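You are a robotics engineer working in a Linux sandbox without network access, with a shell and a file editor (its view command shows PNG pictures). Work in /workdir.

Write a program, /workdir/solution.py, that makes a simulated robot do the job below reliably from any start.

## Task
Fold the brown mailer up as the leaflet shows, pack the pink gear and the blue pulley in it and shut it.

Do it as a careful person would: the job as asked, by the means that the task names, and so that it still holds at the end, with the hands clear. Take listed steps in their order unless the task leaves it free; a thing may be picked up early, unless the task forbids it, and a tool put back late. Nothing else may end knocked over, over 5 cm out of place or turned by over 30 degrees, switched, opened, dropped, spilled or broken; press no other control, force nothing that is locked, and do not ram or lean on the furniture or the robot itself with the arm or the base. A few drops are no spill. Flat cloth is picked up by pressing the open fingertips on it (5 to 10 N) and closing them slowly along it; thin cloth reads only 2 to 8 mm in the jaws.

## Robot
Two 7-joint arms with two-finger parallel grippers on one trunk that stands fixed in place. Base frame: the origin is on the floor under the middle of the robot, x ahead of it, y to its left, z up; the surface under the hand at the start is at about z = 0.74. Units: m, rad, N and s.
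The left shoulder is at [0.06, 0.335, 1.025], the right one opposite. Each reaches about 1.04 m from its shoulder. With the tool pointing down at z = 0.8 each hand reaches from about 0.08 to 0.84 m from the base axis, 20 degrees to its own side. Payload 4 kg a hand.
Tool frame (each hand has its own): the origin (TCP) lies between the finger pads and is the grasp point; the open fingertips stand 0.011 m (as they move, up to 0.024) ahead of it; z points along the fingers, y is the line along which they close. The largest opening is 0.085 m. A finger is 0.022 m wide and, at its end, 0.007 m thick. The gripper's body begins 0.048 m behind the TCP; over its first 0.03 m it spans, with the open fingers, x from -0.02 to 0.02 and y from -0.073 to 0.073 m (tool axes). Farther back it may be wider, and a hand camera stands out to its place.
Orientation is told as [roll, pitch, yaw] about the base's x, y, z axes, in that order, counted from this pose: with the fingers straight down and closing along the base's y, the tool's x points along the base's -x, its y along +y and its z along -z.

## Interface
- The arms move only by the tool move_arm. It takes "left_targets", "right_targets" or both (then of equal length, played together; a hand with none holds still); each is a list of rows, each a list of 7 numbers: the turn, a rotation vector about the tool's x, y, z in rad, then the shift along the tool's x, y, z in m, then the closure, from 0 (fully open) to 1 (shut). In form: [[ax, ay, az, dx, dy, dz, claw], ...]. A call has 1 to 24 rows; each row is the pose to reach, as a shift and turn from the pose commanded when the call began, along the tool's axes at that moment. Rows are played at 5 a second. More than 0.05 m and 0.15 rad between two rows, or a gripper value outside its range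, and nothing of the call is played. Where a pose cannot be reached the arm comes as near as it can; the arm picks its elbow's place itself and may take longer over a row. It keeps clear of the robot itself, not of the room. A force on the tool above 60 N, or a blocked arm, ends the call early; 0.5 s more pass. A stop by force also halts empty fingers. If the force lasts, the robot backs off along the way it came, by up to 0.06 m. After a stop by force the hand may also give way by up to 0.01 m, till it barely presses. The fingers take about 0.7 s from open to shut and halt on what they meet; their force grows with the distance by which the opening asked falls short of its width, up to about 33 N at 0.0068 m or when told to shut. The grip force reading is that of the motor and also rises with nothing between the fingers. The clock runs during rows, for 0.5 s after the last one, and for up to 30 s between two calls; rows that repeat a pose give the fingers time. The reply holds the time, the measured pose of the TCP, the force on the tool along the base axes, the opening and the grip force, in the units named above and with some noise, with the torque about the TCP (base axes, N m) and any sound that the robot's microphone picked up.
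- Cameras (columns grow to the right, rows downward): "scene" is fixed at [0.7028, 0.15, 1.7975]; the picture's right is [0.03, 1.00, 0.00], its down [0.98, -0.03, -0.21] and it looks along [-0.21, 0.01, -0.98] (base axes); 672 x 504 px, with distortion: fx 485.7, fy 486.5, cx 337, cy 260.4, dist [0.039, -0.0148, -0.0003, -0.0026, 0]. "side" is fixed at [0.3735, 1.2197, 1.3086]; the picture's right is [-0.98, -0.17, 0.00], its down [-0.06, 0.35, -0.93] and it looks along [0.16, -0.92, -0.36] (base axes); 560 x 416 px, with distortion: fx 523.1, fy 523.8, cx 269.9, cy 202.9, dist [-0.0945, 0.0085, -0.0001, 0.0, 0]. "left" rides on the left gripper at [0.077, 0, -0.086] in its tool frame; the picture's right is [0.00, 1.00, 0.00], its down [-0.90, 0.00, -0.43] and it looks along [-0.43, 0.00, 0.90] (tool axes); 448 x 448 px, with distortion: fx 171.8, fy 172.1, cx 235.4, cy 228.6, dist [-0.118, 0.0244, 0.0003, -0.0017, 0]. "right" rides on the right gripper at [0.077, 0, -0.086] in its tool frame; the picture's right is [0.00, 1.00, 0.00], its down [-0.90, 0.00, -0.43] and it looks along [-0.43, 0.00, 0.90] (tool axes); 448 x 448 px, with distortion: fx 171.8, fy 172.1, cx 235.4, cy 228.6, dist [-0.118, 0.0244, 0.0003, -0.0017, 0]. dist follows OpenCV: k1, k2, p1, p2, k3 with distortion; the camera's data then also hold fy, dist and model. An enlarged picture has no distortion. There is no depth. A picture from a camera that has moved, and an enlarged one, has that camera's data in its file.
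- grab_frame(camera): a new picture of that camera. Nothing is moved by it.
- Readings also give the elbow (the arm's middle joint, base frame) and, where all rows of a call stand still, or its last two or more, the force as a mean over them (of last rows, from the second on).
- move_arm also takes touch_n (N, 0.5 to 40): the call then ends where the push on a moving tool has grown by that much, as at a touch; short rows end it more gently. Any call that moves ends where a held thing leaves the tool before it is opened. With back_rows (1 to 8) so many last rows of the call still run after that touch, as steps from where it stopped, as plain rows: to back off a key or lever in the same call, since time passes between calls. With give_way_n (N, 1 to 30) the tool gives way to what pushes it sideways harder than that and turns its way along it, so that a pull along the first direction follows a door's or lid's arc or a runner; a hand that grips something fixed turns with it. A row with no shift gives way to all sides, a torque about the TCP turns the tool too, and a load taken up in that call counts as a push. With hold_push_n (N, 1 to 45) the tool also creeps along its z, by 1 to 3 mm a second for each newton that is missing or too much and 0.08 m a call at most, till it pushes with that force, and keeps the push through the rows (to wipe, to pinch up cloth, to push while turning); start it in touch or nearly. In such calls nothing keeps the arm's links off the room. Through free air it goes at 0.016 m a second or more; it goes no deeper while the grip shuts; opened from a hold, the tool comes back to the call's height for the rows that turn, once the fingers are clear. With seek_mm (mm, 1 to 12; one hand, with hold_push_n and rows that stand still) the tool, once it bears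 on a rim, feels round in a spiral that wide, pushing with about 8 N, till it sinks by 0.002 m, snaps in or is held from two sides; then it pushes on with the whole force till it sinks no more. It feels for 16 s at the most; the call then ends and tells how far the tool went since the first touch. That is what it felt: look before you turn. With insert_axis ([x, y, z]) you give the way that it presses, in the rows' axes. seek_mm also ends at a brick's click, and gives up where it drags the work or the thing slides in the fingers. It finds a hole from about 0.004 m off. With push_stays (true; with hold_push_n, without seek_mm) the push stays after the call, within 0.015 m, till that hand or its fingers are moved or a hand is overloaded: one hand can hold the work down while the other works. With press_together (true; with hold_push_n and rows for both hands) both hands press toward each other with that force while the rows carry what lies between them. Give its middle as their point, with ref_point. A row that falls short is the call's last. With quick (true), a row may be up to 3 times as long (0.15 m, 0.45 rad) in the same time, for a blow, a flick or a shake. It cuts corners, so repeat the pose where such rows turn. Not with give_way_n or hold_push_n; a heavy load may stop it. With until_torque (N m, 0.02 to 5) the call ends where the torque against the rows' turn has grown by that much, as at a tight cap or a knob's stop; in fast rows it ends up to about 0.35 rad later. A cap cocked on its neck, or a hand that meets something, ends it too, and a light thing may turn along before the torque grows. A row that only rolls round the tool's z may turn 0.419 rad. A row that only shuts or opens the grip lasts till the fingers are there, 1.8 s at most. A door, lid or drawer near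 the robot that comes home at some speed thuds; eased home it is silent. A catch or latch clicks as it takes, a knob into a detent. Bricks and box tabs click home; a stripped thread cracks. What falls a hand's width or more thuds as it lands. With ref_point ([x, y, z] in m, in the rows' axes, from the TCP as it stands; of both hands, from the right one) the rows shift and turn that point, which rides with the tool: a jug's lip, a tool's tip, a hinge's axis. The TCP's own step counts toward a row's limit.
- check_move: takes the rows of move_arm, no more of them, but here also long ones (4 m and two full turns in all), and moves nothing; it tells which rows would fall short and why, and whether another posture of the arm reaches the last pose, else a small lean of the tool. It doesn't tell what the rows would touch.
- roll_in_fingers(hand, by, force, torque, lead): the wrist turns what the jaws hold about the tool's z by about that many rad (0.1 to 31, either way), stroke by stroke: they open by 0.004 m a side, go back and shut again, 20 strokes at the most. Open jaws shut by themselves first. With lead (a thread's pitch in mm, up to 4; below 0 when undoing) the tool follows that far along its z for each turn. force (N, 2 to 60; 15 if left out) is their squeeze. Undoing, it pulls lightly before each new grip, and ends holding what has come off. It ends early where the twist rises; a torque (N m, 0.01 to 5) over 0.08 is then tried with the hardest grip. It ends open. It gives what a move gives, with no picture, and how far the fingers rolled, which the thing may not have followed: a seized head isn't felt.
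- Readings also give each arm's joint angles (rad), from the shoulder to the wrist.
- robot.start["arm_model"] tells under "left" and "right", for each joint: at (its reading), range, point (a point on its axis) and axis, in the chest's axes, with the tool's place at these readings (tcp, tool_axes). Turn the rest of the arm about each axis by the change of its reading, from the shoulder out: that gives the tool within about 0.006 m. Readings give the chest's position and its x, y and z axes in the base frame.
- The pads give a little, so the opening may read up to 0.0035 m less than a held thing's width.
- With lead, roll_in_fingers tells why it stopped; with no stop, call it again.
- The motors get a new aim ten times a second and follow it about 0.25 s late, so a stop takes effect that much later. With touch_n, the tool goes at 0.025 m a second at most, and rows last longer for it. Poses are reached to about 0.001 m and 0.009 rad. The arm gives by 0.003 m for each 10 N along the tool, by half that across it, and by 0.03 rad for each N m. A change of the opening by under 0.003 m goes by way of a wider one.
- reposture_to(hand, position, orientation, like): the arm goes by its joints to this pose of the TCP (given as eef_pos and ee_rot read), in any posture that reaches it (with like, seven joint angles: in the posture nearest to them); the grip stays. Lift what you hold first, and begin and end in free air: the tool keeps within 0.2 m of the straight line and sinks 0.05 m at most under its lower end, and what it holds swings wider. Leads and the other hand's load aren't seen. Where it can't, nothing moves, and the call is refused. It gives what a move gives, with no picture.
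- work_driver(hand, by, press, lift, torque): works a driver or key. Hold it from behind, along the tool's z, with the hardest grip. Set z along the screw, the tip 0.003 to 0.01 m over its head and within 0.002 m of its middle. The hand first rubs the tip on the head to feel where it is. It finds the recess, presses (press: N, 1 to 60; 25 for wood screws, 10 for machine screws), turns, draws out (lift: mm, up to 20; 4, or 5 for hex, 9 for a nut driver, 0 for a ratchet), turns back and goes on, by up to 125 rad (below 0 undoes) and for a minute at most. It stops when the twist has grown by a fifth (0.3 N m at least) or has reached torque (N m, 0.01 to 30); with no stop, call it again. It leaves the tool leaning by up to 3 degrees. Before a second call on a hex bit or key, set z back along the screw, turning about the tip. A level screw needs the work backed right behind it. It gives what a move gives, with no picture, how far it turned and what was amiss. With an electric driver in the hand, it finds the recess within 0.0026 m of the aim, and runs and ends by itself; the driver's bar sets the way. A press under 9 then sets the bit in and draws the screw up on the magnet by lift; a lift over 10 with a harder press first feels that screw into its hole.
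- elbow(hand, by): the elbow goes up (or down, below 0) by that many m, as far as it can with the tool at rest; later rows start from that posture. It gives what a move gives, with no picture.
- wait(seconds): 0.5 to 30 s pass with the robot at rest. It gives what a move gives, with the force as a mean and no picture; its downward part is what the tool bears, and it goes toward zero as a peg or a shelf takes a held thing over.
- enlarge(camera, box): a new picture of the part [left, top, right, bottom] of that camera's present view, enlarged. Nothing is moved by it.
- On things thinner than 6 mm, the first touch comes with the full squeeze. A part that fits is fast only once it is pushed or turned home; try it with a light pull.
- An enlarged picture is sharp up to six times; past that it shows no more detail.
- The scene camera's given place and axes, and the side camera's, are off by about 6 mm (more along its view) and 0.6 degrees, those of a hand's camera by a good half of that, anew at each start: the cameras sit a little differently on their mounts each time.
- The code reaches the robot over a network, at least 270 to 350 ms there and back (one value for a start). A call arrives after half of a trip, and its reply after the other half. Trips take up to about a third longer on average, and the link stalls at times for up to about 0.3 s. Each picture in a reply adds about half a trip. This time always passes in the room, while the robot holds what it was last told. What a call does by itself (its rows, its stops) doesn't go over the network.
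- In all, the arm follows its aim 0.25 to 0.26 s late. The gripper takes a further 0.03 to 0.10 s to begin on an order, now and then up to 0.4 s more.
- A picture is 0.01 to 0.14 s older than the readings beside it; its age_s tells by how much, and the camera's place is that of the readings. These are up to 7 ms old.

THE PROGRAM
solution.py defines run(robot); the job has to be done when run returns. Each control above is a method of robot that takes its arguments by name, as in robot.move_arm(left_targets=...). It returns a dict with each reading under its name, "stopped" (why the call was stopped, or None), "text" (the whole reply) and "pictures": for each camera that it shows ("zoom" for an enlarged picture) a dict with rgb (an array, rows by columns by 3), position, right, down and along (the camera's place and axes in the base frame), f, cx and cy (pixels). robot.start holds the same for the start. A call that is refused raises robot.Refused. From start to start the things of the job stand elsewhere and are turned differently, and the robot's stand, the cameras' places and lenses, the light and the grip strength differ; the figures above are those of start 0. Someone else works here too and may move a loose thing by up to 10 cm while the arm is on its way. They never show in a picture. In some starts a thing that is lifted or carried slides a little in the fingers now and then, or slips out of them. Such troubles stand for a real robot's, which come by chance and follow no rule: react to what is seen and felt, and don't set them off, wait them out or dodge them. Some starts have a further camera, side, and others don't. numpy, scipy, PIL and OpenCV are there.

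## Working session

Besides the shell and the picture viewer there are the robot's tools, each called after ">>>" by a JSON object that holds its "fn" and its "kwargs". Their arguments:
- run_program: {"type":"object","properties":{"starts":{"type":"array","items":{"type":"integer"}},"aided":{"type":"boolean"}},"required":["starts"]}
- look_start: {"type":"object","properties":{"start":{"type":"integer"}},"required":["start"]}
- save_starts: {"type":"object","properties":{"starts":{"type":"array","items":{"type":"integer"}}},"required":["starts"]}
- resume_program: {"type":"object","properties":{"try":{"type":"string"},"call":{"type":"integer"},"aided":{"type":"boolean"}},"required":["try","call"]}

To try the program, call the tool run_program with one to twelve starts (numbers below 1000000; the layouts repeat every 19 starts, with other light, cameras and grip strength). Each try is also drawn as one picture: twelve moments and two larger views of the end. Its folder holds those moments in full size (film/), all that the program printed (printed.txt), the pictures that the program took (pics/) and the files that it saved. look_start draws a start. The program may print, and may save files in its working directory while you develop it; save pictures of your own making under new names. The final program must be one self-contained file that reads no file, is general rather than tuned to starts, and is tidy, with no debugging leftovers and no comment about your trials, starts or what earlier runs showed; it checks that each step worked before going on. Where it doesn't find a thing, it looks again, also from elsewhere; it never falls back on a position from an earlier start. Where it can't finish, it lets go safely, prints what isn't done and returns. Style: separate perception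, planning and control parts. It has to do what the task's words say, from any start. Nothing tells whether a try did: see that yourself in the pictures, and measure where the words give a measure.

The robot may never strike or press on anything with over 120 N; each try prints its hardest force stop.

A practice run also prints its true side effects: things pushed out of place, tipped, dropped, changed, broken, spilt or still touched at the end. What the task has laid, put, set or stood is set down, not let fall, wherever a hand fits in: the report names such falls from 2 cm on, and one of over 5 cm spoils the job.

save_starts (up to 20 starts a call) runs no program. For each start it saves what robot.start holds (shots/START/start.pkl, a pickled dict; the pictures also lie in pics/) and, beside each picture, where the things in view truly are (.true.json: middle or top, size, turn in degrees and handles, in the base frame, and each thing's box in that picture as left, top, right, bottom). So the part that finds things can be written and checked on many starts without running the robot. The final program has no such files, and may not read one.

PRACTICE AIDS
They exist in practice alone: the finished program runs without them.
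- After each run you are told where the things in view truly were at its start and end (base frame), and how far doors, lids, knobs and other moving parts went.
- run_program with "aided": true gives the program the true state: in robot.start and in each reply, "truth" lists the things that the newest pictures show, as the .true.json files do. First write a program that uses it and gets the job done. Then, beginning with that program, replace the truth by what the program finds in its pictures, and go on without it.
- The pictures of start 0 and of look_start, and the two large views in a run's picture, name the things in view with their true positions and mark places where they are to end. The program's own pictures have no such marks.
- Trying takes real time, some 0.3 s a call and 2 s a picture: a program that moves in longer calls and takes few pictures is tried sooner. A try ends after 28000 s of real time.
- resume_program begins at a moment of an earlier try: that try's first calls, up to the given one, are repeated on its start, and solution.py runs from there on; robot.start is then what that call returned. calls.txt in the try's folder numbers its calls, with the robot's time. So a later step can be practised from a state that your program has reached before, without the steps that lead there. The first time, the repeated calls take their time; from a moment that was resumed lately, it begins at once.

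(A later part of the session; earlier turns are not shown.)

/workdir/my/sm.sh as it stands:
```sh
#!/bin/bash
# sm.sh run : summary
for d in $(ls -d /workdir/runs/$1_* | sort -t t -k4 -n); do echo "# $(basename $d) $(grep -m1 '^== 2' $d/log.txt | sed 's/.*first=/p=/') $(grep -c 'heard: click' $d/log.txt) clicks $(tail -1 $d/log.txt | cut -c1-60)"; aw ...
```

>>> {"fn": "run_program", "kwargs": {"starts": [1000,1001,1002,1003,1004,1005,1006,1007,1008,1009]}}

```text
start 1000: the program ran to its end; ended at 701 s after 380 calls; force stops 0; side effects: none; picture: runs/069_start1000/film.png
truly, at the start (base frame, m): brown mailer middle [0.428, -0.155, 0.741], turned -84.0 degrees; pink gear middle [0.59, 0.189, 0.748], turned 163.0 degrees; brown mailer inside top [0.432, -0.154, 0.743], turned -84.0 degrees; blue pulley middle [0.572, -0.362, 0.748], turned 98.0 degrees; brown mailer right wall top middle [0.443, -0.307, 0.741], turned to -0.0 degrees (shut 90.0, open 0.0); brown mailer right outer wall middle [0.439, -0.273, 0.741], turned to -0.0 degrees (shut 90.0, open 0.0); brown mailer right inner wall middle [0.446, -0.34, 0.741], turned to -0.0 degrees (shut 90.0, open 0.0); brown mailer right back ear middle [0.518, -0.254, 0.741], turned to 0.0 degrees (shut 90.0, open 0.0); brown mailer right front ear middle [0.358, -0.27, 0.741], turned to -0.0 degrees (shut 90.0, open 0.0); brown mailer left lid wing middle [0.58, -0.04, 0.741], turned to 0.0 degrees (shut 90.0, open 0.0); brown mailer left back ear middle [0.498, -0.04, 0.741], turned to 0.0 degrees (shut 90.0, open 0.0); brown mailer right lid wing middle [0.599, -0.238, 0.741], turned to 0.0 degrees (shut 90.0, open 0.0); brown mailer left inner wall middle [0.41, 0.03, 0.741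], turned to -0.0 degrees (shut 90.0, open 0.0); brown mailer back wall middle [0.51, -0.147, 0.741], turned to -0.0 degrees (shut 90.0, open 0.0); brown mailer left wall top middle [0.413, -0.003, 0.741], turned to -0.0 degrees (shut 90.0, open 0.0); brown mailer front wall middle [0.347, -0.163, 0.741], turned to 0.0 degrees (shut 90.0, open 0.0)
truly, at the end (base frame, m): brown mailer middle [0.467, -0.06, 0.741], turned -89.0 degrees; pink gear middle [0.482, -0.019, 0.751], turned 170.0 degrees; brown mailer inside top [0.471, -0.06, 0.743], turned -89.0 degrees; blue pulley middle [0.477, -0.09, 0.751], turned 130.0 degrees; heat sink middle [0.42, 0.285, 0.746], turned -85.0 degrees; cooling fan middle [0.345, 0.315, 0.75], turned -100.0 degrees; heat sink middle [0.42, 0.345, 0.746], turned -98.0 degrees; heat sink middle [0.48, 0.285, 0.746], turned -93.0 degrees; heat sink middle [0.48, 0.345, 0.746], turned -76.0 degrees; humidity meter middle [0.38, -0.49, 0.748], turned -90.0 degrees; wireless module middle [0.545, 0.345, 0.746], turned -83.0 degrees; refill coil middle [0.53, -0.505, 0.761], turned -90.0 degrees; brown mailer right wall top middle [0.468, -0.145, 0.803], turned to 88.3 degrees (shut 90.0, open 0.0); desiccant pod middle [0.37, -0.58, 0.768], turned -90.0 degrees; brown mailer right front ear middle [0.436, -0.145, 0.773], turned to 89.4 degrees (shut 90.0, open 0.0); brown mailer right outer wall middle [0.468, -0.148, 0.772], turned to 89.5 degrees (shut 90.0, open 0.0)
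truly, parts that move: brown mailer right wall top turns from 90 (shut) to 0 (open) degrees: -0 at the start, -0 to 97.4 on the way, 88.3 at the end; brown mailer right outer wall turns from 90 (shut) to 0 (open) degrees: -0 at the start, -4.6 to 90.3 on the way, 89.5 at the end; brown mailer right inner wall turns from 90 (shut) to 0 (open) degrees: -0 at the start, -0 to 109.3 on the way, 91 at the end; brown mailer right back ear turns from 90 (shut) to 0 (open) degrees: 0 at the start, -0.9 to 150.7 on the way, 89.5 at the end; brown mailer right front ear turns from 90 (shut) to 0 (open) degrees: -0 at the start, -33 to 140.4 on the way, 89.4 at the end; brown mailer left lid wing turns from 90 (shut) to 0 (open) degrees: 0 at the start, -0.1 to 172 on the way, 103.2 at the end; brown mailer left back ear turns from 90 (shut) to 0 (open) degrees: 0 at the start, 0 to 151.4 on the way, 89.5 at the end; brown mailer right lid wing turns from 90 (shut) to 0 (open) degrees: 0 at the start, -0.9 to 154.4 on the way, 89 at the end
finished

start 1001: the program ran to its end; ended at 644 s after 352 calls; force stops 0; side effects: none; picture: runs/069_start1001/film.png
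truly, at the start (base frame, m): brown mailer middle [0.437, -0.031, 0.741], turned -76.0 degrees; pink gear middle [0.351, 0.246, 0.748], turned 98.0 degrees; brown mailer inside top [0.441, -0.03, 0.743], turned -76.0 degrees; blue pulley middle [0.681, -0.244, 0.748], turned -113.0 degrees; brown mailer right inner wall middle [0.482, -0.212, 0.741], turned to -0.0 degrees (shut 90.0, open 0.0); brown mailer right wall top middle [0.474, -0.18, 0.741], turned to -0.0 degrees (shut 90.0, open 0.0); brown mailer right outer wall middle [0.466, -0.147, 0.741], turned to -0.0 degrees (shut 90.0, open 0.0); brown mailer right front ear middle [0.385, -0.155, 0.741], turned to -0.0 degrees (shut 90.0, open 0.0); brown mailer left back ear middle [0.489, 0.092, 0.741], turned to 0.0 degrees (shut 90.0, open 0.0); brown mailer left lid wing middle [0.57, 0.104, 0.741], turned to 0.0 degrees (shut 90.0, open 0.0); brown mailer right back ear middle [0.541, -0.116, 0.741], turned to 0.0 degrees (shut 90.0, open 0.0); brown mailer left inner wall middle [0.392, 0.149, 0.741], turned to -0.0 degrees (shut 90.0, open 0.0); brown mailer left wall top middle [0.4, 0.117, 0.741], turned to -0.0 degrees (shut 90.0, open 0.0); refill coil middle [0.53, -0.455, 0.761], turned -90.0 degrees; brown mailer left outer wall middle [0.408, 0.084, 0.741], turned to -0.0 degrees (shut 90.0, open 0.0); heat sink middle [0.48, 0.335, 0.746], turned -93.0 degrees
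truly, at the end (base frame, m): brown mailer middle [0.468, -0.063, 0.741], turned -87.0 degrees; pink gear middle [0.483, -0.023, 0.751], turned 108.0 degrees; brown mailer inside top [0.472, -0.063, 0.743], turned -87.0 degrees; blue pulley middle [0.483, -0.093, 0.751], turned -112.0 degrees; heat sink middle [0.42, 0.335, 0.746], turned -85.0 degrees; cooling fan middle [0.345, 0.365, 0.75], turned -100.0 degrees; heat sink middle [0.48, 0.335, 0.746], turned -93.0 degrees; heat sink middle [0.42, 0.395, 0.746], turned -98.0 degrees; humidity meter middle [0.38, -0.44, 0.748], turned -90.0 degrees; heat sink middle [0.48, 0.395, 0.746], turned -76.0 degrees; brown mailer right wall top middle [0.472, -0.148, 0.803], turned to 86.0 degrees (shut 90.0, open 0.0); refill coil middle [0.53, -0.455, 0.761], turned -90.0 degrees; desiccant pod middle [0.37, -0.53, 0.768], turned -90.0 degrees; wireless module middle [0.545, 0.395, 0.746], turned -83.0 degrees; brown mailer right front ear middle [0.44, -0.15, 0.773], turned to 89.4 degrees (shut 90.0, open 0.0); brown mailer right outer wall middle [0.473, -0.151, 0.772], turned to 89.5 degrees (shut 90.0, open 0.0)
truly, parts that move: brown mailer right inner wall turns from 90 (shut) to 0 (open) degrees: -0 at the start, -0.4 to 109.5 on the way, 93.3 at the end; brown mailer right wall top turns from 90 (shut) to 0 (open) degrees: -0 at the start, -0 to 97.6 on the way, 86 at the end; brown mailer right outer wall turns from 90 (shut) to 0 (open) degrees: -0 at the start, -3.7 to 90.3 on the way, 89.5 at the end; brown mailer right front ear turns from 90 (shut) to 0 (open) degrees: -0 at the start, -33.2 to 144.9 on the way, 89.4 at the end; brown mailer left back ear turns from 90 (shut) to 0 (open) degrees: 0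 at the start, 0 to 151.7 on the way, 89.5 at the end; brown mailer left lid wing turns from 90 (shut) to 0 (open) degrees: 0 at the start, 0 to 172 on the way, 103.2 at the end; brown mailer right back ear turns from 90 (shut) to 0 (open) degrees: 0 at the start, -1.2 to 146.9 on the way, 89.5 at the end; brown mailer left inner wall turns from 90 (shut) to 0 (open) degrees: -0 at the start, -1.2 to 108.1 on the way, 92.7 at the end
finished

start 1002: the program ran to its end; ended at 696 s after 373 calls; force stops 0; side effects: none; picture: runs/069_start1002/film.png
truly, at the start (base frame, m): brown mailer middle [0.477, 0.011, 0.741], turned -78.0 degrees; pink gear middle [0.544, 0.24, 0.748], turned 53.0 degrees; brown mailer inside top [0.481, 0.012, 0.743], turned -78.0 degrees; blue pulley middle [0.465, -0.327, 0.748], turned 107.0 degrees; brown mailer left back ear middle [0.534, 0.133, 0.741], turned to 0.0 degrees (shut 90.0, open 0.0); brown mailer left outer wall middle [0.452, 0.127, 0.741], turned to -0.0 degrees (shut 90.0, open 0.0); brown mailer left wall top middle [0.445, 0.161, 0.741], turned to -0.0 degrees (shut 90.0, open 0.0); brown mailer left inner wall middle [0.438, 0.193, 0.741], turned to -0.0 degrees (shut 90.0, open 0.0); brown mailer left lid wing middle [0.615, 0.142, 0.741], turned to 0.0 degrees (shut 90.0, open 0.0); brown mailer back wall middle [0.558, 0.028, 0.741], turned to -0.0 degrees (shut 90.0, open 0.0); brown mailer left front ear middle [0.376, 0.099, 0.741], turned to -0.0 degrees (shut 90.0, open 0.0); brown mailer lid middle [0.636, 0.045, 0.741], turned to -0.0 degrees (shut 90.0, open 0.0); heat sink middle [0.53, 0.335, 0.746], turned -93.0 degrees; heat sink middle [0.47, 0.335, 0.746],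 turned -85.0 degrees; brown mailer right inner wall middle [0.516, -0.171, 0.741], turned to -0.0 degrees (shut 90.0, open 0.0); brown mailer front wall middle [0.397, -0.006, 0.741], turned to 0.0 degrees (shut 90.0, open 0.0)
truly, at the end (base frame, m): brown mailer middle [0.472, -0.064, 0.741], turned -88.0 degrees; pink gear middle [0.486, -0.022, 0.751], turned 64.0 degrees; brown mailer inside top [0.476, -0.064, 0.743], turned -88.0 degrees; blue pulley middle [0.487, -0.092, 0.751], turned -161.0 degrees; cooling fan middle [0.395, 0.365, 0.75], turned -100.0 degrees; heat sink middle [0.47, 0.335, 0.746], turned -85.0 degrees; humidity meter middle [0.43, -0.44, 0.748], turned -90.0 degrees; heat sink middle [0.47, 0.395, 0.746], turned -98.0 degrees; heat sink middle [0.53, 0.335, 0.746], turned -93.0 degrees; brown mailer right wall top middle [0.476, -0.149, 0.803], turned to 89.8 degrees (shut 90.0, open 0.0); desiccant pod middle [0.42, -0.53, 0.768], turned -90.0 degrees; heat sink middle [0.53, 0.395, 0.746], turned -76.0 degrees; brown mailer right front ear middle [0.443, -0.15, 0.773], turned to 89.4 degrees (shut 90.0, open 0.0); brown mailer right outer wall middle [0.476, -0.153, 0.772], turned to 89.5 degrees (shut 90.0, open 0.0); brown mailer right lid wing middle [0.477, -0.141, 0.778], turned to 89.8 degrees (shut 90.0, open 0.0); brown mailer right inner wall middle [0.475, -0.145, 0.773], turned to 89.5 degrees (shut 90.0, open 0.0)
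truly, parts that move: brown mailer left back ear turns from 90 (shut) to 0 (open) degrees: 0 at the start, 0 to 152.4 on the way, 89.5 at the end; brown mailer left outer wall turns from 90 (shut) to 0 (open) degrees: -0 at the start, -0 to 90.3 on the way, 89.6 at the end; brown mailer left wall top turns from 90 (shut) to 0 (open) degrees: -0 at the start, -0 to 97.6 on the way, 83.7 at the end; brown mailer left inner wall turns from 90 (shut) to 0 (open) degrees: -0 at the start, -0.3 to 108.8 on the way, 95.6 at the end; brown mailer left lid wing turns from 90 (shut) to 0 (open) degrees: 0 at the start, 0 to 172 on the way, 102 at the end; brown mailer back wall turns from 90 (shut) to 0 (open) degrees: -0 at the start, -0 to 130.1 on the way, 91.3 at the end; brown mailer left front ear turns from 90 (shut) to 0 (open) degrees: -0 at the start, -32 to 137.3 on the way, 89.4 at the end; brown mailer lid turns from 90 (shut) to 0 (open) degrees: -0 at the start, -0.1 to 91.4 on the way, 91.4 at the end
finished

start 1003: the program ran to its end; ended at 686 s after 366 calls; force stops 0; side effects: none; picture: runs/069_start1003/film.png
truly, at the start (base frame, m): brown mailer middle [0.422, -0.152, 0.741], turned -55.0 degrees; pink gear middle [0.521, 0.181, 0.748], turned 149.0 degrees; brown mailer inside top [0.426, -0.15, 0.743], turned -55.0 degrees; blue pulley middle [0.336, -0.344, 0.748], turned 29.0 degrees; brown mailer left wall top middle [0.335, -0.027, 0.741], turned to -0.0 degrees (shut 90.0, open 0.0); brown mailer left inner wall middle [0.317, 0.0, 0.741], turned to -0.0 degrees (shut 90.0, open 0.0); brown mailer left back ear middle [0.427, -0.018, 0.741], turned to 0.0 degrees (shut 90.0, open 0.0); refill coil middle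 [0.48, -0.505, 0.761], turned -90.0 degrees; brown mailer left outer wall middle [0.355, -0.054, 0.741], turned to -0.0 degrees (shut 90.0, open 0.0); brown mailer left lid wing middle [0.499, 0.022, 0.741], turned to 0.0 degrees (shut 90.0, open 0.0); brown mailer left front ear middle [0.295, -0.11, 0.741], turned to -0.0 degrees (shut 90.0, open 0.0); humidity meter middle [0.33, -0.49, 0.748], turned -90.0 degrees; brown mailer back wall middle [0.49, -0.105, 0.741], turned to -0.0 degrees (shut 90.0, open 0.0); desiccant pod middle [0.32, -0.58, 0.768], turned -90.0 degrees; brown mailer right inner wall middle [0.528, -0.305, 0.741], turned to -0.0 degrees (shut 90.0, open 0.0); brown mailer right front ear middle [0.418, -0.286, 0.741], turned to -0.0 degrees (shut 90.0, open 0.0)
truly, at the end (base frame, m): brown mailer middle [0.47, -0.064, 0.741], turned -87.0 degrees; pink gear middle [0.484, -0.022, 0.751], turned 159.0 degrees; brown mailer inside top [0.474, -0.064, 0.743], turned -87.0 degrees; blue pulley middle [0.48, -0.094, 0.751], turned 32.0 degrees; heat sink middle [0.37, 0.285, 0.746], turned -85.0 degrees; heat sink middle [0.43, 0.285, 0.746], turned -93.0 degrees; heat sink middle [0.37, 0.345, 0.746], turned -98.0 degrees; heat sink middle [0.43, 0.345, 0.746], turned -76.0 degrees; cooling fan middle [0.295, 0.315, 0.75], turned -100.0 degrees; wireless module middle [0.495, 0.345, 0.746], turned -83.0 degrees; refill coil middle [0.48, -0.505, 0.761], turned -90.0 degrees; humidity meter middle [0.33, -0.49, 0.748], turned -90.0 degrees; brown mailer right wall top middle [0.474, -0.149, 0.803], turned to 85.8 degrees (shut 90.0, open 0.0); brown mailer right front ear middle [0.441, -0.151, 0.773], turned to 89.4 degrees (shut 90.0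, open 0.0); desiccant pod middle [0.32, -0.58, 0.768], turned -90.0 degrees; brown mailer right outer wall middle [0.474, -0.153, 0.772], turned to 89.5 degrees (shut 90.0, open 0.0)
truly, parts that move: brown mailer left wall top turns from 90 (shut) to 0 (open) degrees: -0 at the start, -0.1 to 97.5 on the way, 84.4 at the end; brown mailer left inner wall turns from 90 (shut) to 0 (open) degrees: -0 at the start, -0.1 to 108.2 on the way, 94.9 at the end; brown mailer left back ear turns from 90 (shut) to 0 (open) degrees: 0 at the start, 0 to 148.1 on the way, 89.5 at the end; brown mailer left outer wall turns from 90 (shut) to 0 (open) degrees: -0 at the start, -0 to 90.4 on the way, 89.6 at the end; brown mailer left lid wing turns from 90 (shut) to 0 (open) degrees: 0 at the start, -0.1 to 172 on the way, 102.1 at the end; brown mailer left front ear turns from 90 (shut) to 0 (open) degrees: -0 at the start, -34.1 to 136.2 on the way, 89.4 at the end; brown mailer back wall turns from 90 (shut) to 0 (open) degrees: -0 at the start, -1.1 to 130 on the way, 91.3 at the end; brown mailer right inner wall turns from 90 (shut) to 0 (open) degrees: -0 at the start, -0.8 to 109 on the way, 93.5 at the end
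finished

start 1004: the program ran to its end; ended at 653 s after 353 calls; force stops 0; side effects: none; picture: runs/069_start1004/film.png
truly, at the start (base frame, m): brown mailer middle [0.413, -0.039, 0.741], turned -11.0 degrees; pink gear middle [0.334, 0.245, 0.748], turned -156.0 degrees; brown mailer inside top [0.414, -0.035, 0.743], turned -11.0 degrees; blue pulley middle [0.405, -0.275, 0.748], turned -31.0 degrees; brown mailer tuck flap middle [0.46, 0.195, 0.741], turned to -0.0 degrees (shut 90.0, open 0.0); brown mailer lid middle [0.445, 0.12, 0.741], turned to -0.0 degrees (shut 90.0, open 0.0); brown mailer right lid wing middle [0.543, 0.101, 0.741], turned to 0.0 degrees (shut 90.0, open 0.0); heat sink middle [0.43, 0.335, 0.746], turned -93.0 degrees; heat sink middle [0.37, 0.335, 0.746], turned -85.0 degrees; wireless module middle [0.495, 0.395, 0.746], turned -83.0 degrees; brown mailer left lid wing middle [0.348, 0.139, 0.741], turned to 0.0 degrees (shut 90.0, open 0.0); heat sink middle [0.43, 0.395, 0.746], turned -76.0 degrees; brown mailer back wall middle [0.429, 0.041, 0.741], turned to -0.0 degrees (shut 90.0, open 0.0); brown mailer right back ear middle [0.535, 0.019, 0.741], turned to 0.0 degrees (shut 90.0, open 0.0); heat sink middle [0.37, 0.395, 0.746], turned -98.0 degrees; brown mailer right front ear middle [0.503, -0.139, 0.741], turned to -0.0 degrees (shut 90.0, open 0.0)
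truly, at the end (base frame, m): brown mailer middle [0.467, -0.066, 0.741], turned -87.0 degrees; pink gear middle [0.479, -0.024, 0.751], turned 175.0 degrees; brown mailer inside top [0.471, -0.065, 0.743], turned -87.0 degrees; blue pulley middle [0.478, -0.095, 0.751], turned 4.0 degrees; heat sink middle [0.37, 0.335, 0.746], turned -85.0 degrees; heat sink middle [0.43, 0.335, 0.746], turned -93.0 degrees; heat sink middle [0.37, 0.395, 0.746], turned -98.0 degrees; heat sink middle [0.43, 0.395, 0.746], turned -76.0 degrees; refill coil middle [0.48, -0.455, 0.761], turned -90.0 degrees; cooling fan middle [0.295, 0.365, 0.75], turned -100.0 degrees; humidity meter middle [0.33, -0.44, 0.748], turned -90.0 degrees; wireless module middle [0.495, 0.395, 0.746], turned -83.0 degrees; brown mailer right wall top middle [0.471, -0.151, 0.803], turned to 82.5 degrees (shut 90.0, open 0.0); brown mailer right front ear middle [0.438, -0.152, 0.773], turned to 89.4 degrees (shut 90.0, open 0.0); desiccant pod middle [0.32, -0.53, 0.768], turned -90.0 degrees; brown mailer right outer wall middle [0.471, -0.154, 0.772], turned to 89.6 degrees (shut 90.0, open 0.0)
truly, parts that move: brown mailer tuck flap turns from 90 (shut) to 0 (open) degrees: -0 at the start, -0 to 108.2 on the way, 88 at the end; brown mailer lid turns from 90 (shut) to 0 (open) degrees: -0 at the start, -0 to 91.4 on the way, 91.4 at the end; brown mailer right lid wing turns from 90 (shut) to 0 (open) degrees: 0 at the start, -0.9 to 157.2 on the way, 90.4 at the end; brown mailer left lid wing turns from 90 (shut) to 0 (open) degrees: 0 at the start, 0 to 172 on the way, 102.5 at the end; brown mailer back wall turns from 90 (shut) to 0 (open) degrees: -0 at the start, -0.2 to 129.2 on the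 way, 91.3 at the end; brown mailer right back ear turns from 90 (shut) to 0 (open) degrees: 0 at the start, -0.4 to 150.9 on the way, 89.5 at the end; brown mailer right front ear turns from 90 (shut) to 0 (open) degrees: -0 at the start, -31.9 to 146.2 on the way, 89.4 at the end; brown mailer front wall turns from 90 (shut) to 0 (open) degrees: 0 at the start, 0 to 149.8 on the way, 82.7 at the end
finished

start 1005: the program ran to its end; ended at 664 s after 340 calls; force stops 0; side effects: none; picture: runs/069_start1005/film.png
truly, at the start (base frame, m): brown mailer middle [0.498, -0.115, 0.741], turned -2.0 degrees; pink gear middle [0.377, 0.264, 0.748], turned -77.0 degrees; brown mailer inside top [0.498, -0.111, 0.743], turned -2.0 degrees; blue pulley middle [0.317, -0.362, 0.748], turned -170.0 degrees; brown mailer tuck flap middle [0.506, 0.124, 0.741], turned to -0.0 degrees (shut 90.0, open 0.0); brown mailer front wall middle [0.495, -0.197, 0.741], turned to 0.0 degrees (shut 90.0, open 0.0); brown mailer lid middle [0.504, 0.047, 0.741], turned to -0.0 degrees (shut 90.0, open 0.0); brown mailer left front ear middle [0.388, -0.192, 0.741], turned to -0.0 degrees (shut 90.0, open 0.0); brown mailer right lid wing middle [0.603, 0.044, 0.741], turned to 0.0 degrees (shut 90.0, open 0.0); brown mailer right front ear middle [0.603, -0.199, 0.741], turned to -0.0 degrees (shut 90.0, open 0.0); refill coil middle [0.48, -0.455, 0.761], turned -90.0 degrees; brown mailer left lid wing middle [0.404, 0.051, 0.741], turned to 0.0 degrees (shut 90.0, open 0.0); brown mailer back wall middle [0.501, -0.033, 0.741], turned to -0.0 degrees (shut 90.0, open 0.0); brown mailer left outer wall middle [0.379, -0.111, 0.741], turned to -0.0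 degrees (shut 90.0, open 0.0); brown mailer right back ear middle [0.608, -0.038, 0.741], turned to 0.0 degrees (shut 90.0, open 0.0); brown mailer left wall top middle [0.345, -0.11, 0.741], turned to -0.0 degrees (shut 90.0, open 0.0)
truly, at the end (base frame, m): brown mailer middle [0.468, -0.061, 0.741], turned -88.0 degrees; pink gear middle [0.486, -0.02, 0.751], turned -158.0 degrees; brown mailer inside top [0.472, -0.061, 0.743], turned -88.0 degrees; blue pulley middle [0.48, -0.09, 0.751], turned 46.0 degrees; heat sink middle [0.37, 0.335, 0.746], turned -85.0 degrees; heat sink middle [0.43, 0.335, 0.746], turned -93.0 degrees; heat sink middle [0.37, 0.395, 0.746], turned -98.0 degrees; refill coil middle [0.48, -0.455, 0.761], turned -90.0 degrees; humidity meter middle [0.33, -0.44, 0.748], turned -90.0 degrees; cooling fan middle [0.295, 0.365, 0.75], turned -100.0 degrees; wireless module middle [0.495, 0.395, 0.746], turned -83.0 degrees; brown mailer right wall top middle [0.47, -0.146, 0.803], turned to 85.8 degrees (shut 90.0, open 0.0); brown mailer right front ear middle [0.438, -0.147, 0.773], turned to 89.4 degrees (shut 90.0, open 0.0); desiccant pod middle [0.32, -0.53, 0.768], turned -90.0 degrees; brown mailer right outer wall middle [0.47, -0.15, 0.772], turned to 89.6 degrees (shut 90.0, open 0.0); brown mailer right lid wing middle [0.471, -0.138, 0.778], turned to 89.0 degrees (shut 90.0, open 0.0)
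truly, parts that move: brown mailer tuck flap turns from 90 (shut) to 0 (open) degrees: -0 at the start, -0 to 107.9 on the way, 88 at the end; brown mailer front wall turns from 90 (shut) to 0 (open) degrees: 0 at the start, 0 to 150.1 on the way, 83.1 at the end; brown mailer lid turns from 90 (shut) to 0 (open) degrees: -0 at the start, -0 to 91.4 on the way, 91.4 at the end; brown mailer left front ear turns from 90 (shut) to 0 (open) degrees: -0 at the start, -34 to 142.9 on the way, 89.4 at the end; brown mailer right lid wing turns from 90 (shut) to 0 (open) degrees: 0 at the start, -0.7 to 153.7 on the way, 89 at the end; brown mailer right front ear turns from 90 (shut) to 0 (open) degrees: -0 at the start, -34 to 142.3 on the way, 89.4 at the end; brown mailer left lid wing turns from 90 (shut) to 0 (open) degrees: 0 at the start, 0 to 172 on the way, 103.2 at the end; brown mailer back wall turns from 90 (shut) to 0 (open) degrees: -0 at the start, -0.4 to 129.9 on the way, 91.3 at the end
finished

start 1006: the program ran to its end; ended at 701 s after 376 calls; force stops 0; side effects: none; picture: runs/069_start1006/film.png
truly, at the start (base frame, m): brown mailer middle [0.395, -0.067, 0.741], turned -79.0 degrees; pink gear middle [0.336, 0.233, 0.748], turned 103.0 degrees; brown mailer inside top [0.399, -0.066, 0.743], turned -79.0 degrees; blue pulley middle [0.625, -0.215, 0.748], turned 32.0 degrees; heat sink middle [0.48, 0.335, 0.746], turned -93.0 degrees; heat sink middle [0.42, 0.335, 0.746], turned -85.0 degrees; brown mailer left lid wing middle [0.535, 0.062, 0.741], turned to 0.0 degrees (shut 90.0, open 0.0); brown mailer left back ear middle [0.453, 0.054, 0.741], turned to 0.0 degrees (shut 90.0, open 0.0); brown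 mailer left inner wall middle [0.359, 0.116, 0.741], turned to -0.0 degrees (shut 90.0, open 0.0); heat sink middle [0.48, 0.395, 0.746], turned -76.0 degrees; wireless module middle [0.545, 0.395, 0.746], turned -83.0 degrees; brown mailer right outer wall middle [0.417, -0.183, 0.741], turned to -0.0 degrees (shut 90.0, open 0.0); brown mailer left wall top middle [0.366, 0.083, 0.741], turned to -0.0 degrees (shut 90.0, open 0.0); brown mailer right wall top middle [0.424, -0.217, 0.741], turned to -0.0 degrees (shut 90.0, open 0.0); heat sink middle [0.42, 0.395, 0.746], turned -98.0 degrees; brown mailer right inner wall middle [0.43, -0.249, 0.741], turned to -0.0 degrees (shut 90.0, open 0.0)
truly, at the end (base frame, m): brown mailer middle [0.469, -0.064, 0.741], turned -88.0 degrees; pink gear middle [0.485, -0.021, 0.751], turned 113.0 degrees; brown mailer inside top [0.473, -0.064, 0.743], turned -88.0 degrees; blue pulley middle [0.478, -0.092, 0.751], turned 63.0 degrees; heat sink middle [0.42, 0.335, 0.746], turned -85.0 degrees; cooling fan middle [0.345, 0.365, 0.75], turned -100.0 degrees; heat sink middle [0.48, 0.335, 0.746], turned -93.0 degrees; heat sink middle [0.42, 0.395, 0.746], turned -98.0 degrees; humidity meter middle [0.38, -0.44, 0.748], turned -90.0 degrees; heat sink middle [0.48, 0.395, 0.746], turned -76.0 degrees; brown mailer right wall top middle [0.472, -0.149, 0.802], turned to 90.6 degrees (shut 90.0, open 0.0); refill coil middle [0.53, -0.455, 0.761], turned -90.0 degrees; desiccant pod middle [0.37, -0.53, 0.768], turned -90.0 degrees; wireless module middle [0.545, 0.395, 0.746], turned -83.0 degrees; brown mailer right front ear middle [0.439, -0.15, 0.773], turned to 89.4 degrees (shut 90.0, open 0.0); brown mailer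 right outer wall middle [0.472, -0.152, 0.772], turned to 89.5 degrees (shut 90.0, open 0.0)
truly, parts that move: brown mailer left lid wing turns from 90 (shut) to 0 (open) degrees: 0 at the start, -0.1 to 172 on the way, 101.3 at the end; brown mailer left back ear turns from 90 (shut) to 0 (open) degrees: 0 at the start, 0 to 151.8 on the way, 89.5 at the end; brown mailer left inner wall turns from 90 (shut) to 0 (open) degrees: -0 at the start, -0 to 108.9 on the way, 93.2 at the end; brown mailer right outer wall turns from 90 (shut) to 0 (open) degrees: -0 at the start, -4.1 to 90.4 on the way, 89.5 at the end; brown mailer left wall top turns from 90 (shut) to 0 (open) degrees: -0 at the start, -0 to 98.2 on the way, 86.1 at the end; brown mailer right wall top turns from 90 (shut) to 0 (open) degrees: -0 at the start, -0 to 98.6 on the way, 90.6 at the end; brown mailer right inner wall turns from 90 (shut) to 0 (open) degrees: -0 at the start, -0.5 to 108.8 on the way, 88.7 at the end; brown mailer right back ear turns from 90 (shut) to 0 (open) degrees: 0 at the start, -1.1 to 154.2 on the way, 89.5 at the end
finished

start 1007: the program ran to its end; ended at 608 s after 316 calls; force stops 0; side effects: none; picture: runs/069_start1007/film.png
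truly, at the start (base frame, m): brown mailer middle [0.48, -0.02, 0.741], turned -23.0 degrees; pink gear middle [0.491, 0.316, 0.748], turned -117.0 degrees; brown mailer inside top [0.482, -0.017, 0.743], turned -23.0 degrees; blue pulley middle [0.46, -0.273, 0.748], turned -47.0 degrees; brown mailer left lid wing middle [0.452, 0.168, 0.741], turned to 0.0 degrees (shut 90.0, open 0.0); brown mailer tuck flap middle [0.573, 0.2, 0.741], turned to -0.0 degrees (shut 90.0, open 0.0); brown mailer lid middle [0.543, 0.129, 0.741], turned to -0.0 degrees (shut 90.0, open 0.0); brown mailer back wall middle [0.512, 0.055, 0.741], turned to -0.0 degrees (shut 90.0, open 0.0); brown mailer left back ear middle [0.412, 0.096, 0.741], turned to 0.0 degrees (shut 90.0, open 0.0); brown mailer right lid wing middle [0.635, 0.091, 0.741], turned to 0.0 degrees (shut 90.0, open 0.0); heat sink middle [0.53, 0.385, 0.746], turned -93.0 degrees; heat sink middle [0.47, 0.385, 0.746], turned -85.0 degrees; brown mailer right back ear middle [0.61, 0.012, 0.741], turned to 0.0 degrees (shut 90.0, open 0.0); brown mailer front wall middle [0.448, -0.096, 0.741], turned to 0.0 degrees (shut 90.0, open 0.0); brown mailer left outer wall middle [0.37, 0.026, 0.741], turned to -0.0 degrees (shut 90.0, open 0.0); brown mailer left wall top middle [0.339, 0.039, 0.741], turned to -0.0 degrees (shut 90.0, open 0.0)
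truly, at the end (base frame, m): brown mailer middle [0.468, 0.062, 0.741], turned -92.0 degrees; pink gear middle [0.489, 0.1, 0.751], turned 159.0 degrees; brown mailer inside top [0.472, 0.062, 0.743], turned -92.0 degrees; blue pulley middle [0.48, 0.03, 0.751], turned 41.0 degrees; cooling fan middle [0.395, 0.415, 0.75], turned -100.0 degrees; humidity meter middle [0.43, -0.39, 0.748], turned -90.0 degrees; heat sink middle [0.47, 0.385, 0.746], turned -85.0 degrees; desiccant pod middle [0.42, -0.48, 0.768], turned -90.0 degrees; brown mailer left wall top middle [0.471, 0.147, 0.803], turned to 87.8 degrees (shut 90.0, open 0.0); heat sink middle [0.47, 0.445, 0.746], turned -98.0 degrees; heat sink middle [0.53, 0.385, 0.746], turned -93.0 degrees; brown mailer left front ear middle [0.439, 0.148, 0.773], turned to 89.4 degrees (shut 90.0, open 0.0); brown mailer left outer wall middle [0.471, 0.151, 0.772], turned to 89.5 degrees (shut 90.0, open 0.0); heat sink middle [0.53, 0.445, 0.746], turned -76.0 degrees; brown mailer left inner wall middle [0.471, 0.144, 0.773], turned to 91.5 degrees (shut 90.0, open 0.0); brown mailer left lid wing middle [0.472, 0.138, 0.778], turned to 92.8 degrees (shut 90.0, open 0.0)
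truly, parts that move: brown mailer left lid wing turns from 90 (shut) to 0 (open) degrees: 0 at the start, -0.5 to 161.4 on the way, 92.8 at the end; brown mailer tuck flap turns from 90 (shut) to 0 (open) degrees: -0 at the start, -0 to 107.8 on the way, 88 at the end; brown mailer lid turns from 90 (shut) to 0 (open) degrees: -0 at the start, -0 to 91.4 on the way, 91.4 at the end; brown mailer back wall turns from 90 (shut) to 0 (open) degrees: -0 at the start, -0.3 to 129.9 on the way, 91.3 at the end; brown mailer left back ear turns from 90 (shut) to 0 (open) degrees: 0 at the start, -0.4 to 148.9 on the way, 89.5 at the end; brown mailer right lid wing turns from 90 (shut) to 0 (open) degrees: 0 at the start, 0 to 172 on the way, 103.2 at the end; brown mailer right back ear turns from 90 (shut) to 0 (open) degrees: 0 at the start, -1.3 to 147.1 on the way, 89.5 at the end; brown mailer front wall turns from 90 (shut) to 0 (open) degrees: 0 at the start, 0 to 150.1 on the way, 83.2 at the end
finished

start 1008: the program ran to its end; ended at 672 s after 353 calls; force stops 0; side effects: none; picture: runs/069_start1008/film.png
truly, at the start (base frame, m): brown mailer middle [0.442, -0.028, 0.741], turned -79.0 degrees; pink gear middle [0.668, 0.164, 0.748], turned -8.0 degrees; brown mailer inside top [0.446, -0.027, 0.743], turned -79.0 degrees; blue pulley middle [0.696, -0.239, 0.748], turned 82.0 degrees; brown mailer right inner wall middle [0.479, -0.21, 0.741], turned to -0.0 degrees (shut 90.0, open 0.0); brown mailer right wall top middle [0.472, -0.177, 0.741], turned to -0.0 degrees (shut 90.0, open 0.0); brown mailer right outer wall middle [0.465, -0.144, 0.741], turned to -0.0 degrees (shut 90.0, open 0.0); brown mailer right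 back ear middle [0.542, -0.117, 0.741], turned to 0.0 degrees (shut 90.0, open 0.0); brown mailer left wall top middle [0.412, 0.122, 0.741], turned to -0.0 degrees (shut 90.0, open 0.0); brown mailer right front ear middle [0.384, -0.149, 0.741], turned to -0.0 degrees (shut 90.0, open 0.0); brown mailer left inner wall middle [0.405, 0.154, 0.741], turned to -0.0 degrees (shut 90.0, open 0.0); brown mailer left outer wall middle [0.418, 0.089, 0.741], turned to -0.0 degrees (shut 90.0, open 0.0); brown mailer left back ear middle [0.5, 0.094, 0.741], turned to 0.0 degrees (shut 90.0, open 0.0); brown mailer right lid wing middle [0.621, -0.093, 0.741], turned to 0.0 degrees (shut 90.0, open 0.0); brown mailer left front ear middle [0.342, 0.062, 0.741], turned to -0.0 degrees (shut 90.0, open 0.0); brown mailer back wall middle [0.522, -0.011, 0.741], turned to -0.0 degrees (shut 90.0, open 0.0)
truly, at the end (base frame, m): brown mailer middle [0.468, -0.06, 0.741], turned -87.0 degrees; pink gear middle [0.483, -0.017, 0.751], turned 6.0 degrees; brown mailer inside top [0.472, -0.06, 0.743], turned -87.0 degrees; blue pulley middle [0.482, -0.089, 0.751], turned 90.0 degrees; heat sink middle [0.42, 0.335, 0.746], turned -85.0 degrees; cooling fan middle [0.345, 0.365, 0.75], turned -100.0 degrees; heat sink middle [0.48, 0.335, 0.746], turned -93.0 degrees; heat sink middle [0.42, 0.395, 0.746], turned -98.0 degrees; humidity meter middle [0.38, -0.44, 0.748], turned -90.0 degrees; heat sink middle [0.48, 0.395, 0.746], turned -76.0 degrees; brown mailer right wall top middle [0.473, -0.145, 0.803], turned to 86.9 degrees (shut 90.0, open 0.0); refill coil middle [0.53, -0.455, 0.761], turned -90.0 degrees; desiccant pod middle [0.37, -0.53, 0.768], turned -90.0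 degrees; wireless module middle [0.545, 0.395, 0.746], turned -83.0 degrees; brown mailer right front ear middle [0.441, -0.147, 0.773], turned to 89.4 degrees (shut 90.0, open 0.0); brown mailer right outer wall middle [0.473, -0.148, 0.772], turned to 89.5 degrees (shut 90.0, open 0.0)
truly, parts that move: brown mailer right inner wall turns from 90 (shut) to 0 (open) degrees: -0 at the start, -0.2 to 109.1 on the way, 92.4 at the end; brown mailer right wall top turns from 90 (shut) to 0 (open) degrees: -0 at the start, -0 to 97.7 on the way, 86.9 at the end; brown mailer right outer wall turns from 90 (shut) to 0 (open) degrees: -0 at the start, -3.9 to 90.3 on the way, 89.5 at the end; brown mailer right back ear turns from 90 (shut) to 0 (open) degrees: 0 at the start, -1 to 148.6 on the way, 89.5 at the end; brown mailer left wall top turns from 90 (shut) to 0 (open) degrees: -0 at the start, -0.7 to 98.7 on the way, 84.6 at the end; brown mailer right front ear turns from 90 (shut) to 0 (open) degrees: -0 at the start, -32.2 to 143.8 on the way, 89.4 at the end; brown mailer left inner wall turns from 90 (shut) to 0 (open) degrees: -0 at the start, -1.3 to 108.7 on the way, 94.7 at the end; brown mailer left outer wall turns from 90 (shut) to 0 (open) degrees: -0 at the start, -0 to 90.4 on the way, 89.6 at the end
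finished

start 1009: the program ran to its end; ended at 692 s after 382 calls; force stops 0; side effects: none; picture: runs/069_start1009/film.png
truly, at the start (base frame, m): brown mailer middle [0.406, 0.007, 0.741], turned -94.0 degrees; pink gear middle [0.58, 0.185, 0.748], turned -122.0 degrees; brown mailer inside top [0.41, 0.007, 0.743], turned -94.0 degrees; blue pulley middle [0.69, -0.21, 0.748], turned 51.0 degrees; heat sink middle [0.48, 0.335, 0.746], turned -93.0 degrees; heat sink middle [0.42, 0.335, 0.746], turned -85.0 degrees; brown mailer left inner wall middle [0.419, 0.192, 0.741], turned to -0.0 degrees (shut 90.0, open 0.0); brown mailer left wall top middle [0.417, 0.159, 0.741], turned to -0.0 degrees (shut 90.0, open 0.0); heat sink middle [0.48, 0.395, 0.746], turned -76.0 degrees; wireless module middle [0.545, 0.395, 0.746], turned -83.0 degrees; heat sink middle [0.42, 0.395, 0.746], turned -98.0 degrees; brown mailer left outer wall middle [0.414, 0.126, 0.741], turned to -0.0 degrees (shut 90.0, open 0.0); brown mailer left back ear middle [0.494, 0.108, 0.741], turned to 0.0 degrees (shut 90.0, open 0.0); cooling fan middle [0.345, 0.365, 0.75], turned -100.0 degrees; brown mailer right inner wall middle [0.393, -0.179, 0.741], turned to -0.0 degrees (shut 90.0, open 0.0); brown mailer left lid wing middle [0.575, 0.095, 0.741], turned to 0.0 degrees (shut 90.0, open 0.0)
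truly, at the end (base frame, m): brown mailer middle [0.471, -0.066, 0.741], turned -85.0 degrees; pink gear middle [0.484, -0.022, 0.751], turned -145.0 degrees; brown mailer inside top [0.475, -0.065, 0.743], turned -85.0 degrees; blue pulley middle [0.482, -0.092, 0.751], turned 57.0 degrees; heat sink middle [0.42, 0.335, 0.746], turned -85.0 degrees; cooling fan middle [0.345, 0.365, 0.75], turned -100.0 degrees; heat sink middle [0.48, 0.335, 0.746], turned -93.0 degrees; heat sink middle [0.42, 0.395, 0.746], turned -98.0 degrees; humidity meter middle [0.38, -0.44, 0.748], turned -90.0 degrees; heat sink middle [0.48, 0.395, 0.746], turned -76.0 degrees; brown mailer right wall top middle [0.478, -0.15, 0.803], turned to 89.3 degrees (shut 90.0, open 0.0); refill coil middle [0.53, -0.455, 0.761], turned -90.0 degrees; desiccant pod middle [0.37, -0.53, 0.768], turned -90.0 degrees; brown mailer right front ear middle [0.447, -0.153, 0.772], turned to 89.4 degrees (shut 90.0, open 0.0); wireless module middle [0.545, 0.395, 0.746], turned -83.0 degrees; brown mailer right outer wall middle [0.479, -0.154, 0.772], turned to 89.5 degrees (shut 90.0, open 0.0)
truly, parts that move: brown mailer left inner wall turns from 90 (shut) to 0 (open) degrees: -0 at the start, -0 to 109.2 on the way, 93.5 at the end; brown mailer left wall top turns from 90 (shut) to 0 (open) degrees: -0 at the start, -0 to 97.2 on the way, 85.8 at the end; brown mailer left outer wall turns from 90 (shut) to 0 (open) degrees: -0 at the start, -4.1 to 90.1 on the way, 89.6 at the end; brown mailer left back ear turns from 90 (shut) to 0 (open) degrees: 0 at the start, -1.2 to 149.8 on the way, 89.5 at the end; brown mailer right inner wall turns from 90 (shut) to 0 (open) degrees: -0 at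 the start, -1.1 to 107.4 on the way, 90 at the end; brown mailer left lid wing turns from 90 (shut) to 0 (open) degrees: 0 at the start, 0 to 172 on the way, 100.7 at the end; brown mailer left front ear turns from 90 (shut) to 0 (open) degrees: -0 at the start, -29.9 to 144.8 on the way, 89.4 at the end; brown mailer lid turns from 90 (shut) to 0 (open) degrees: -0 at the start, -0.1 to 91.4 on the way, 91.4 at the end
finished
```

```bash
cd /workdir/my && ./sm.sh 069 && ls /workdir/runs/069_start1000/film && python3 - <<'E'
from PIL import Image
import glob
print(Image.open('/workdir/runs/069_start1000/film.png').size)
for f in sorted(glob.glob('/workdir/runs/069_start1000/film/*')): print(f.split('/')[-1], Image.open(f).size if f.endswith(('png','jpg')) else '')
E
for i in 12 13 14 15 16 17 18 0 1 2; do grep -h -m1 '^== 1' $(ls -d /workdir/runs/06*_start$i | tail -1)/log.txt; done; for d in /workdir/runs/069*; do grep -h -m1 '^== 1' $d/log.txt; done
```

```text
# 069_start1000 p=1 pose [461 -122 740 -26] mat[500 -88 740] 2 clicks == end call 380 t=701
# 069_start1001 p=1 pose [458 -66 740 -26] mat[500 -32 740] 2 clicks == end call 352 t=644
# 069_start1002 p=1 pose [512 -68 740 -26] mat[556 -32 740] 2 clicks == end call 373 t=695
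# 069_start1003 p=1 pose [400 -124 740 -26] mat[448 -84 740] 2 clicks == end call 366 t=686
# 069_start1004 p=1 pose [404 -71 740 -11] mat[440 -36 740] 2 clicks == end call 353 t=653
# 069_start1005 p=1 pose [419 -75 740 -11] mat[448 -36 740] 2 clicks == end call 340 t=664
# 069_start1006 p=1 pose [456 -69 740 -26] mat[496 -32 740] 2 clicks == end call 376 t=701
# 069_start1007 p=1 pose [476 -22 740 -23] mat[544 20 740] 2 clicks == end call 316 t=608
# 069_start1008 p=1 pose [462 -67 740 -25] mat[504 -32 740] 2 clicks == end call 353 t=672
# 069_start1009 p=-1 pose [456 5 740 -155] mat[500 -32 740] 2 clicks == end call 382 t=692
00_0s.png
01_51s.png
02_90s.png
03_154s.png
04_262s.png
05_358s.png
06_410s.png
07_495s.png
08_543s.png
09_584s.png
10_645s.png
11_701s.png
(1280, 1000)
00_0s.png (640, 400)
01_51s.png (640, 400)
02_90s.png (640, 400)
03_154s.png (640, 400)
04_262s.png (640, 400)
05_358s.png (640, 400)
06_410s.png (640, 400)
07_495s.png (640, 400)
08_543s.png (640, 400)
09_584s.png (640, 400)
10_645s.png (640, 400)
11_701s.png (640, 400)
== 1 lay the blank ready call 6 t=22 first=1 pose [426 -155 740 -85] mat[496 -84 740]
== 1 lay the blank ready call 6 t=7 first=1 pose [436 -34 740 -76] mat[500 -40 740]
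== 1 lay the blank ready call 6 t=6 first=1 pose [478 9 740 -78] mat[556 -40 740]
== 1 lay the blank ready call 6 t=22 first=1 pose [425 -155 740 -55] mat[456 -92 740]
== 1 lay the blank ready call 6 t=7 first=1 pose [414 -39 740 -11] mat[452 -32 740]
== 1 lay the blank ready call 6 t=22 first=1 pose [503 -116 740 -2] mat[456 -36 740]
== 1 lay the blank ready call 6 t=6 first=1 pose [394 -66 740 -79] mat[500 -36 740]
== 1 lay the blank ready call 6 t=7 first=1 pose [440 -30 740 -79] mat[496 -36 740]
== 1 lay the blank ready call 6 t=6 first=1 pose [409 7 740 -94] mat[500 -36 740]
== 1 lay the blank ready call 6 t=8 first=1 pose [425 -156 740 -85] mat[500 -88 740]
== 1 lay the blank ready call 6 t=7 first=1 pose [437 -34 740 -76] mat[500 -32 740]
== 1 lay the blank ready call 6 t=6 first=1 pose [477 10 740 -78] mat[556 -32 740]
== 1 lay the blank ready call 6 t=22 first=1 pose [423 -152 740 -55] mat[448 -84 740]
== 1 lay the blank ready call 6 t=6 first=1 pose [411 -39 740 -11] mat[440 -36 740]
== 1 lay the blank ready call 6 t=7 first=1 pose [497 -115 740 -2] mat[448 -36 740]
== 1 lay the blank ready call 6 t=7 first=1 pose [397 -67 740 -79] mat[496 -32 740]
== 1 lay the blank ready call 6 t=8 first=1 pose [477 -22 740 -23] mat[544 20 740]
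== 1 lay the blank ready call 6 t=8 first=1 pose [441 -27 740 -78] mat[504 -32 740]
== 1 lay the blank ready call 6 t=6 first=1 pose [405 12 740 -94] mat[500 -32 740]
```

```bash
cd /workdir/my && cat > ends.py <<'E'
import sys,glob
from PIL import Image, ImageDraw
ds=sorted(glob.glob(f'/workdir/runs/{sys.argv[1]}_*'))
W,H=320,200
out=Image.new('RGB',(W*4,H*((len(ds)+3)//4)))
for i,d in enumerate(ds):
    im=Image.open(sorted(glob.glob(d+'/film/*'))[-1]).convert('RGB').resize((W,H),Image.LANCZOS)
    ImageDraw.Draw(im).text((4,4),d.split('_')[-1],fill=(255,255,0))
    out.paste(im,(W*(i%4),H*(i//4)))
out.save('/workdir/my/ends.png')
E
python3 ends.py 069
```

```text
(no output)
```

View /workdir/runs/069_start1009/film.png

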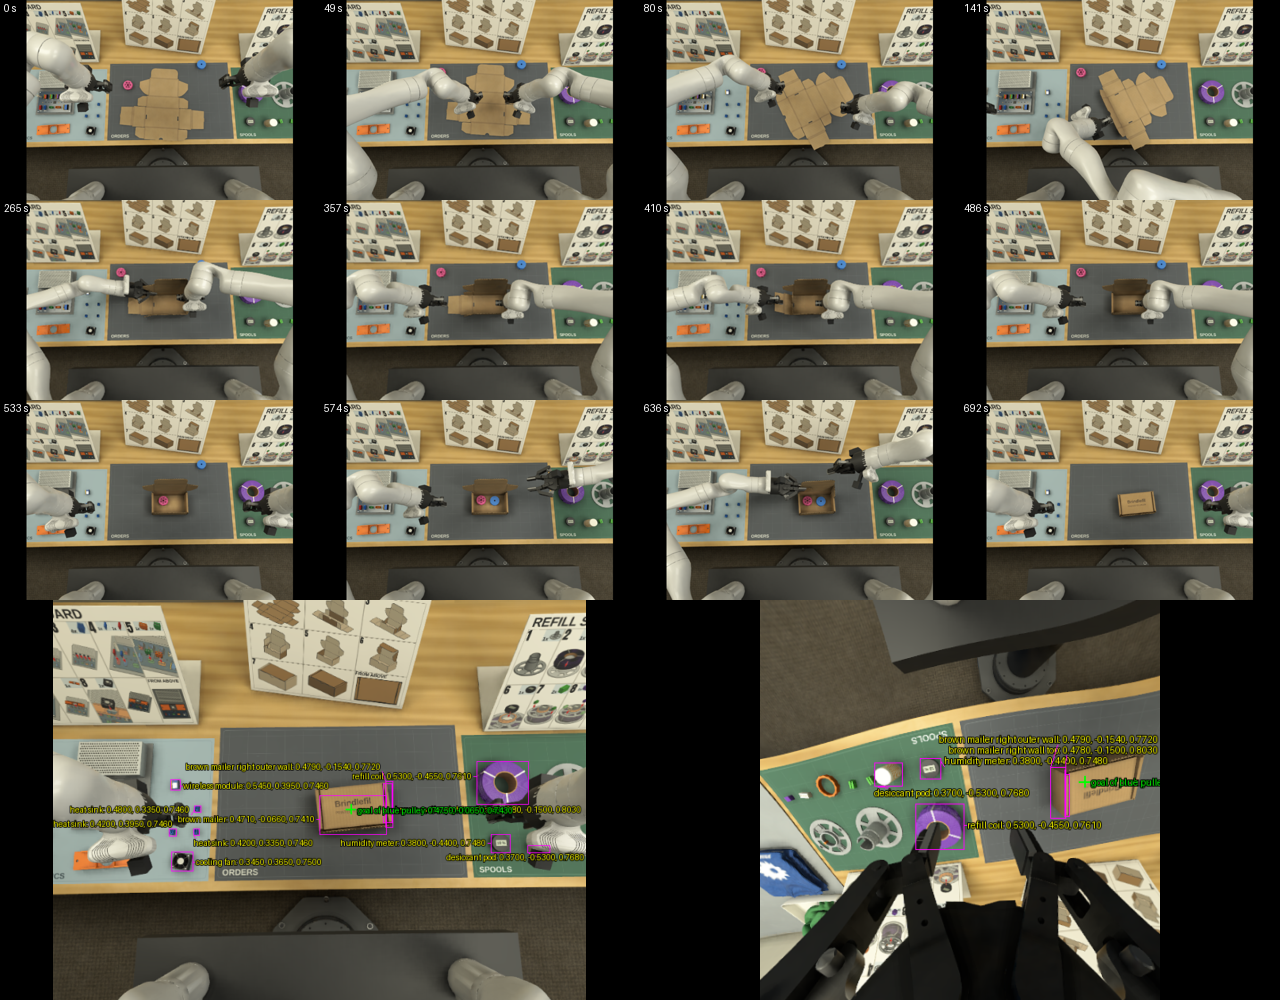

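View /workdir/my/ends.png

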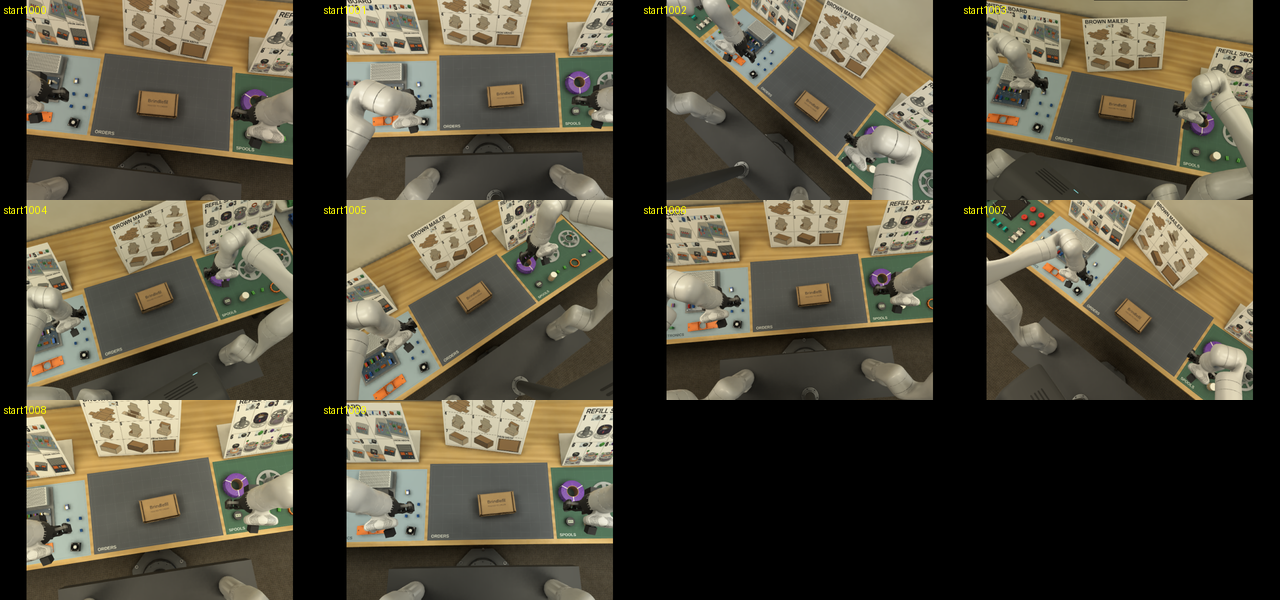

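```bash
cd /workdir/runs && grep -h FIT 069*/log.txt | awk '{for(i=1;i<=NF;i++) if($i ~ /^ag/){a=substr($i,3); if(a<0.8) print}}' | cut -c1-150 | head -30; grep -h "note" 069*/log.txt | cut -c1-60 | sort | uniq -c; ls 069_start1000/pics | head; cat 069_start1000/printed.txt
```

```text
67 FIT lay_ready:262 ag0.12 shift[-3.6 4.5 -2.6]  |
41 FIT lay_ready:262 ag0.20 shift[5.8 1.0 -3.2]  |
66 FIT lay_ready:262 ag0.23 shift[4.6 9.2 -5.3]  |
79 FIT raise_bac:372 ag0.67 shift[-2.7 -0.4 0] front=87 rfront ear=-15 |
99 FIT fold_side:405 ag0.74 shift[0.7 2.1 0.1] front=79 lfront ear=84 rfront ear=-20 lback ear=82 |
     20   note: heard: click
000_left.json
000_left.png
000_right.json
000_right.png
000_scene.json
000_scene.png
000_side.json
000_side.png
005_scene.json
005_scene.png
finished
```

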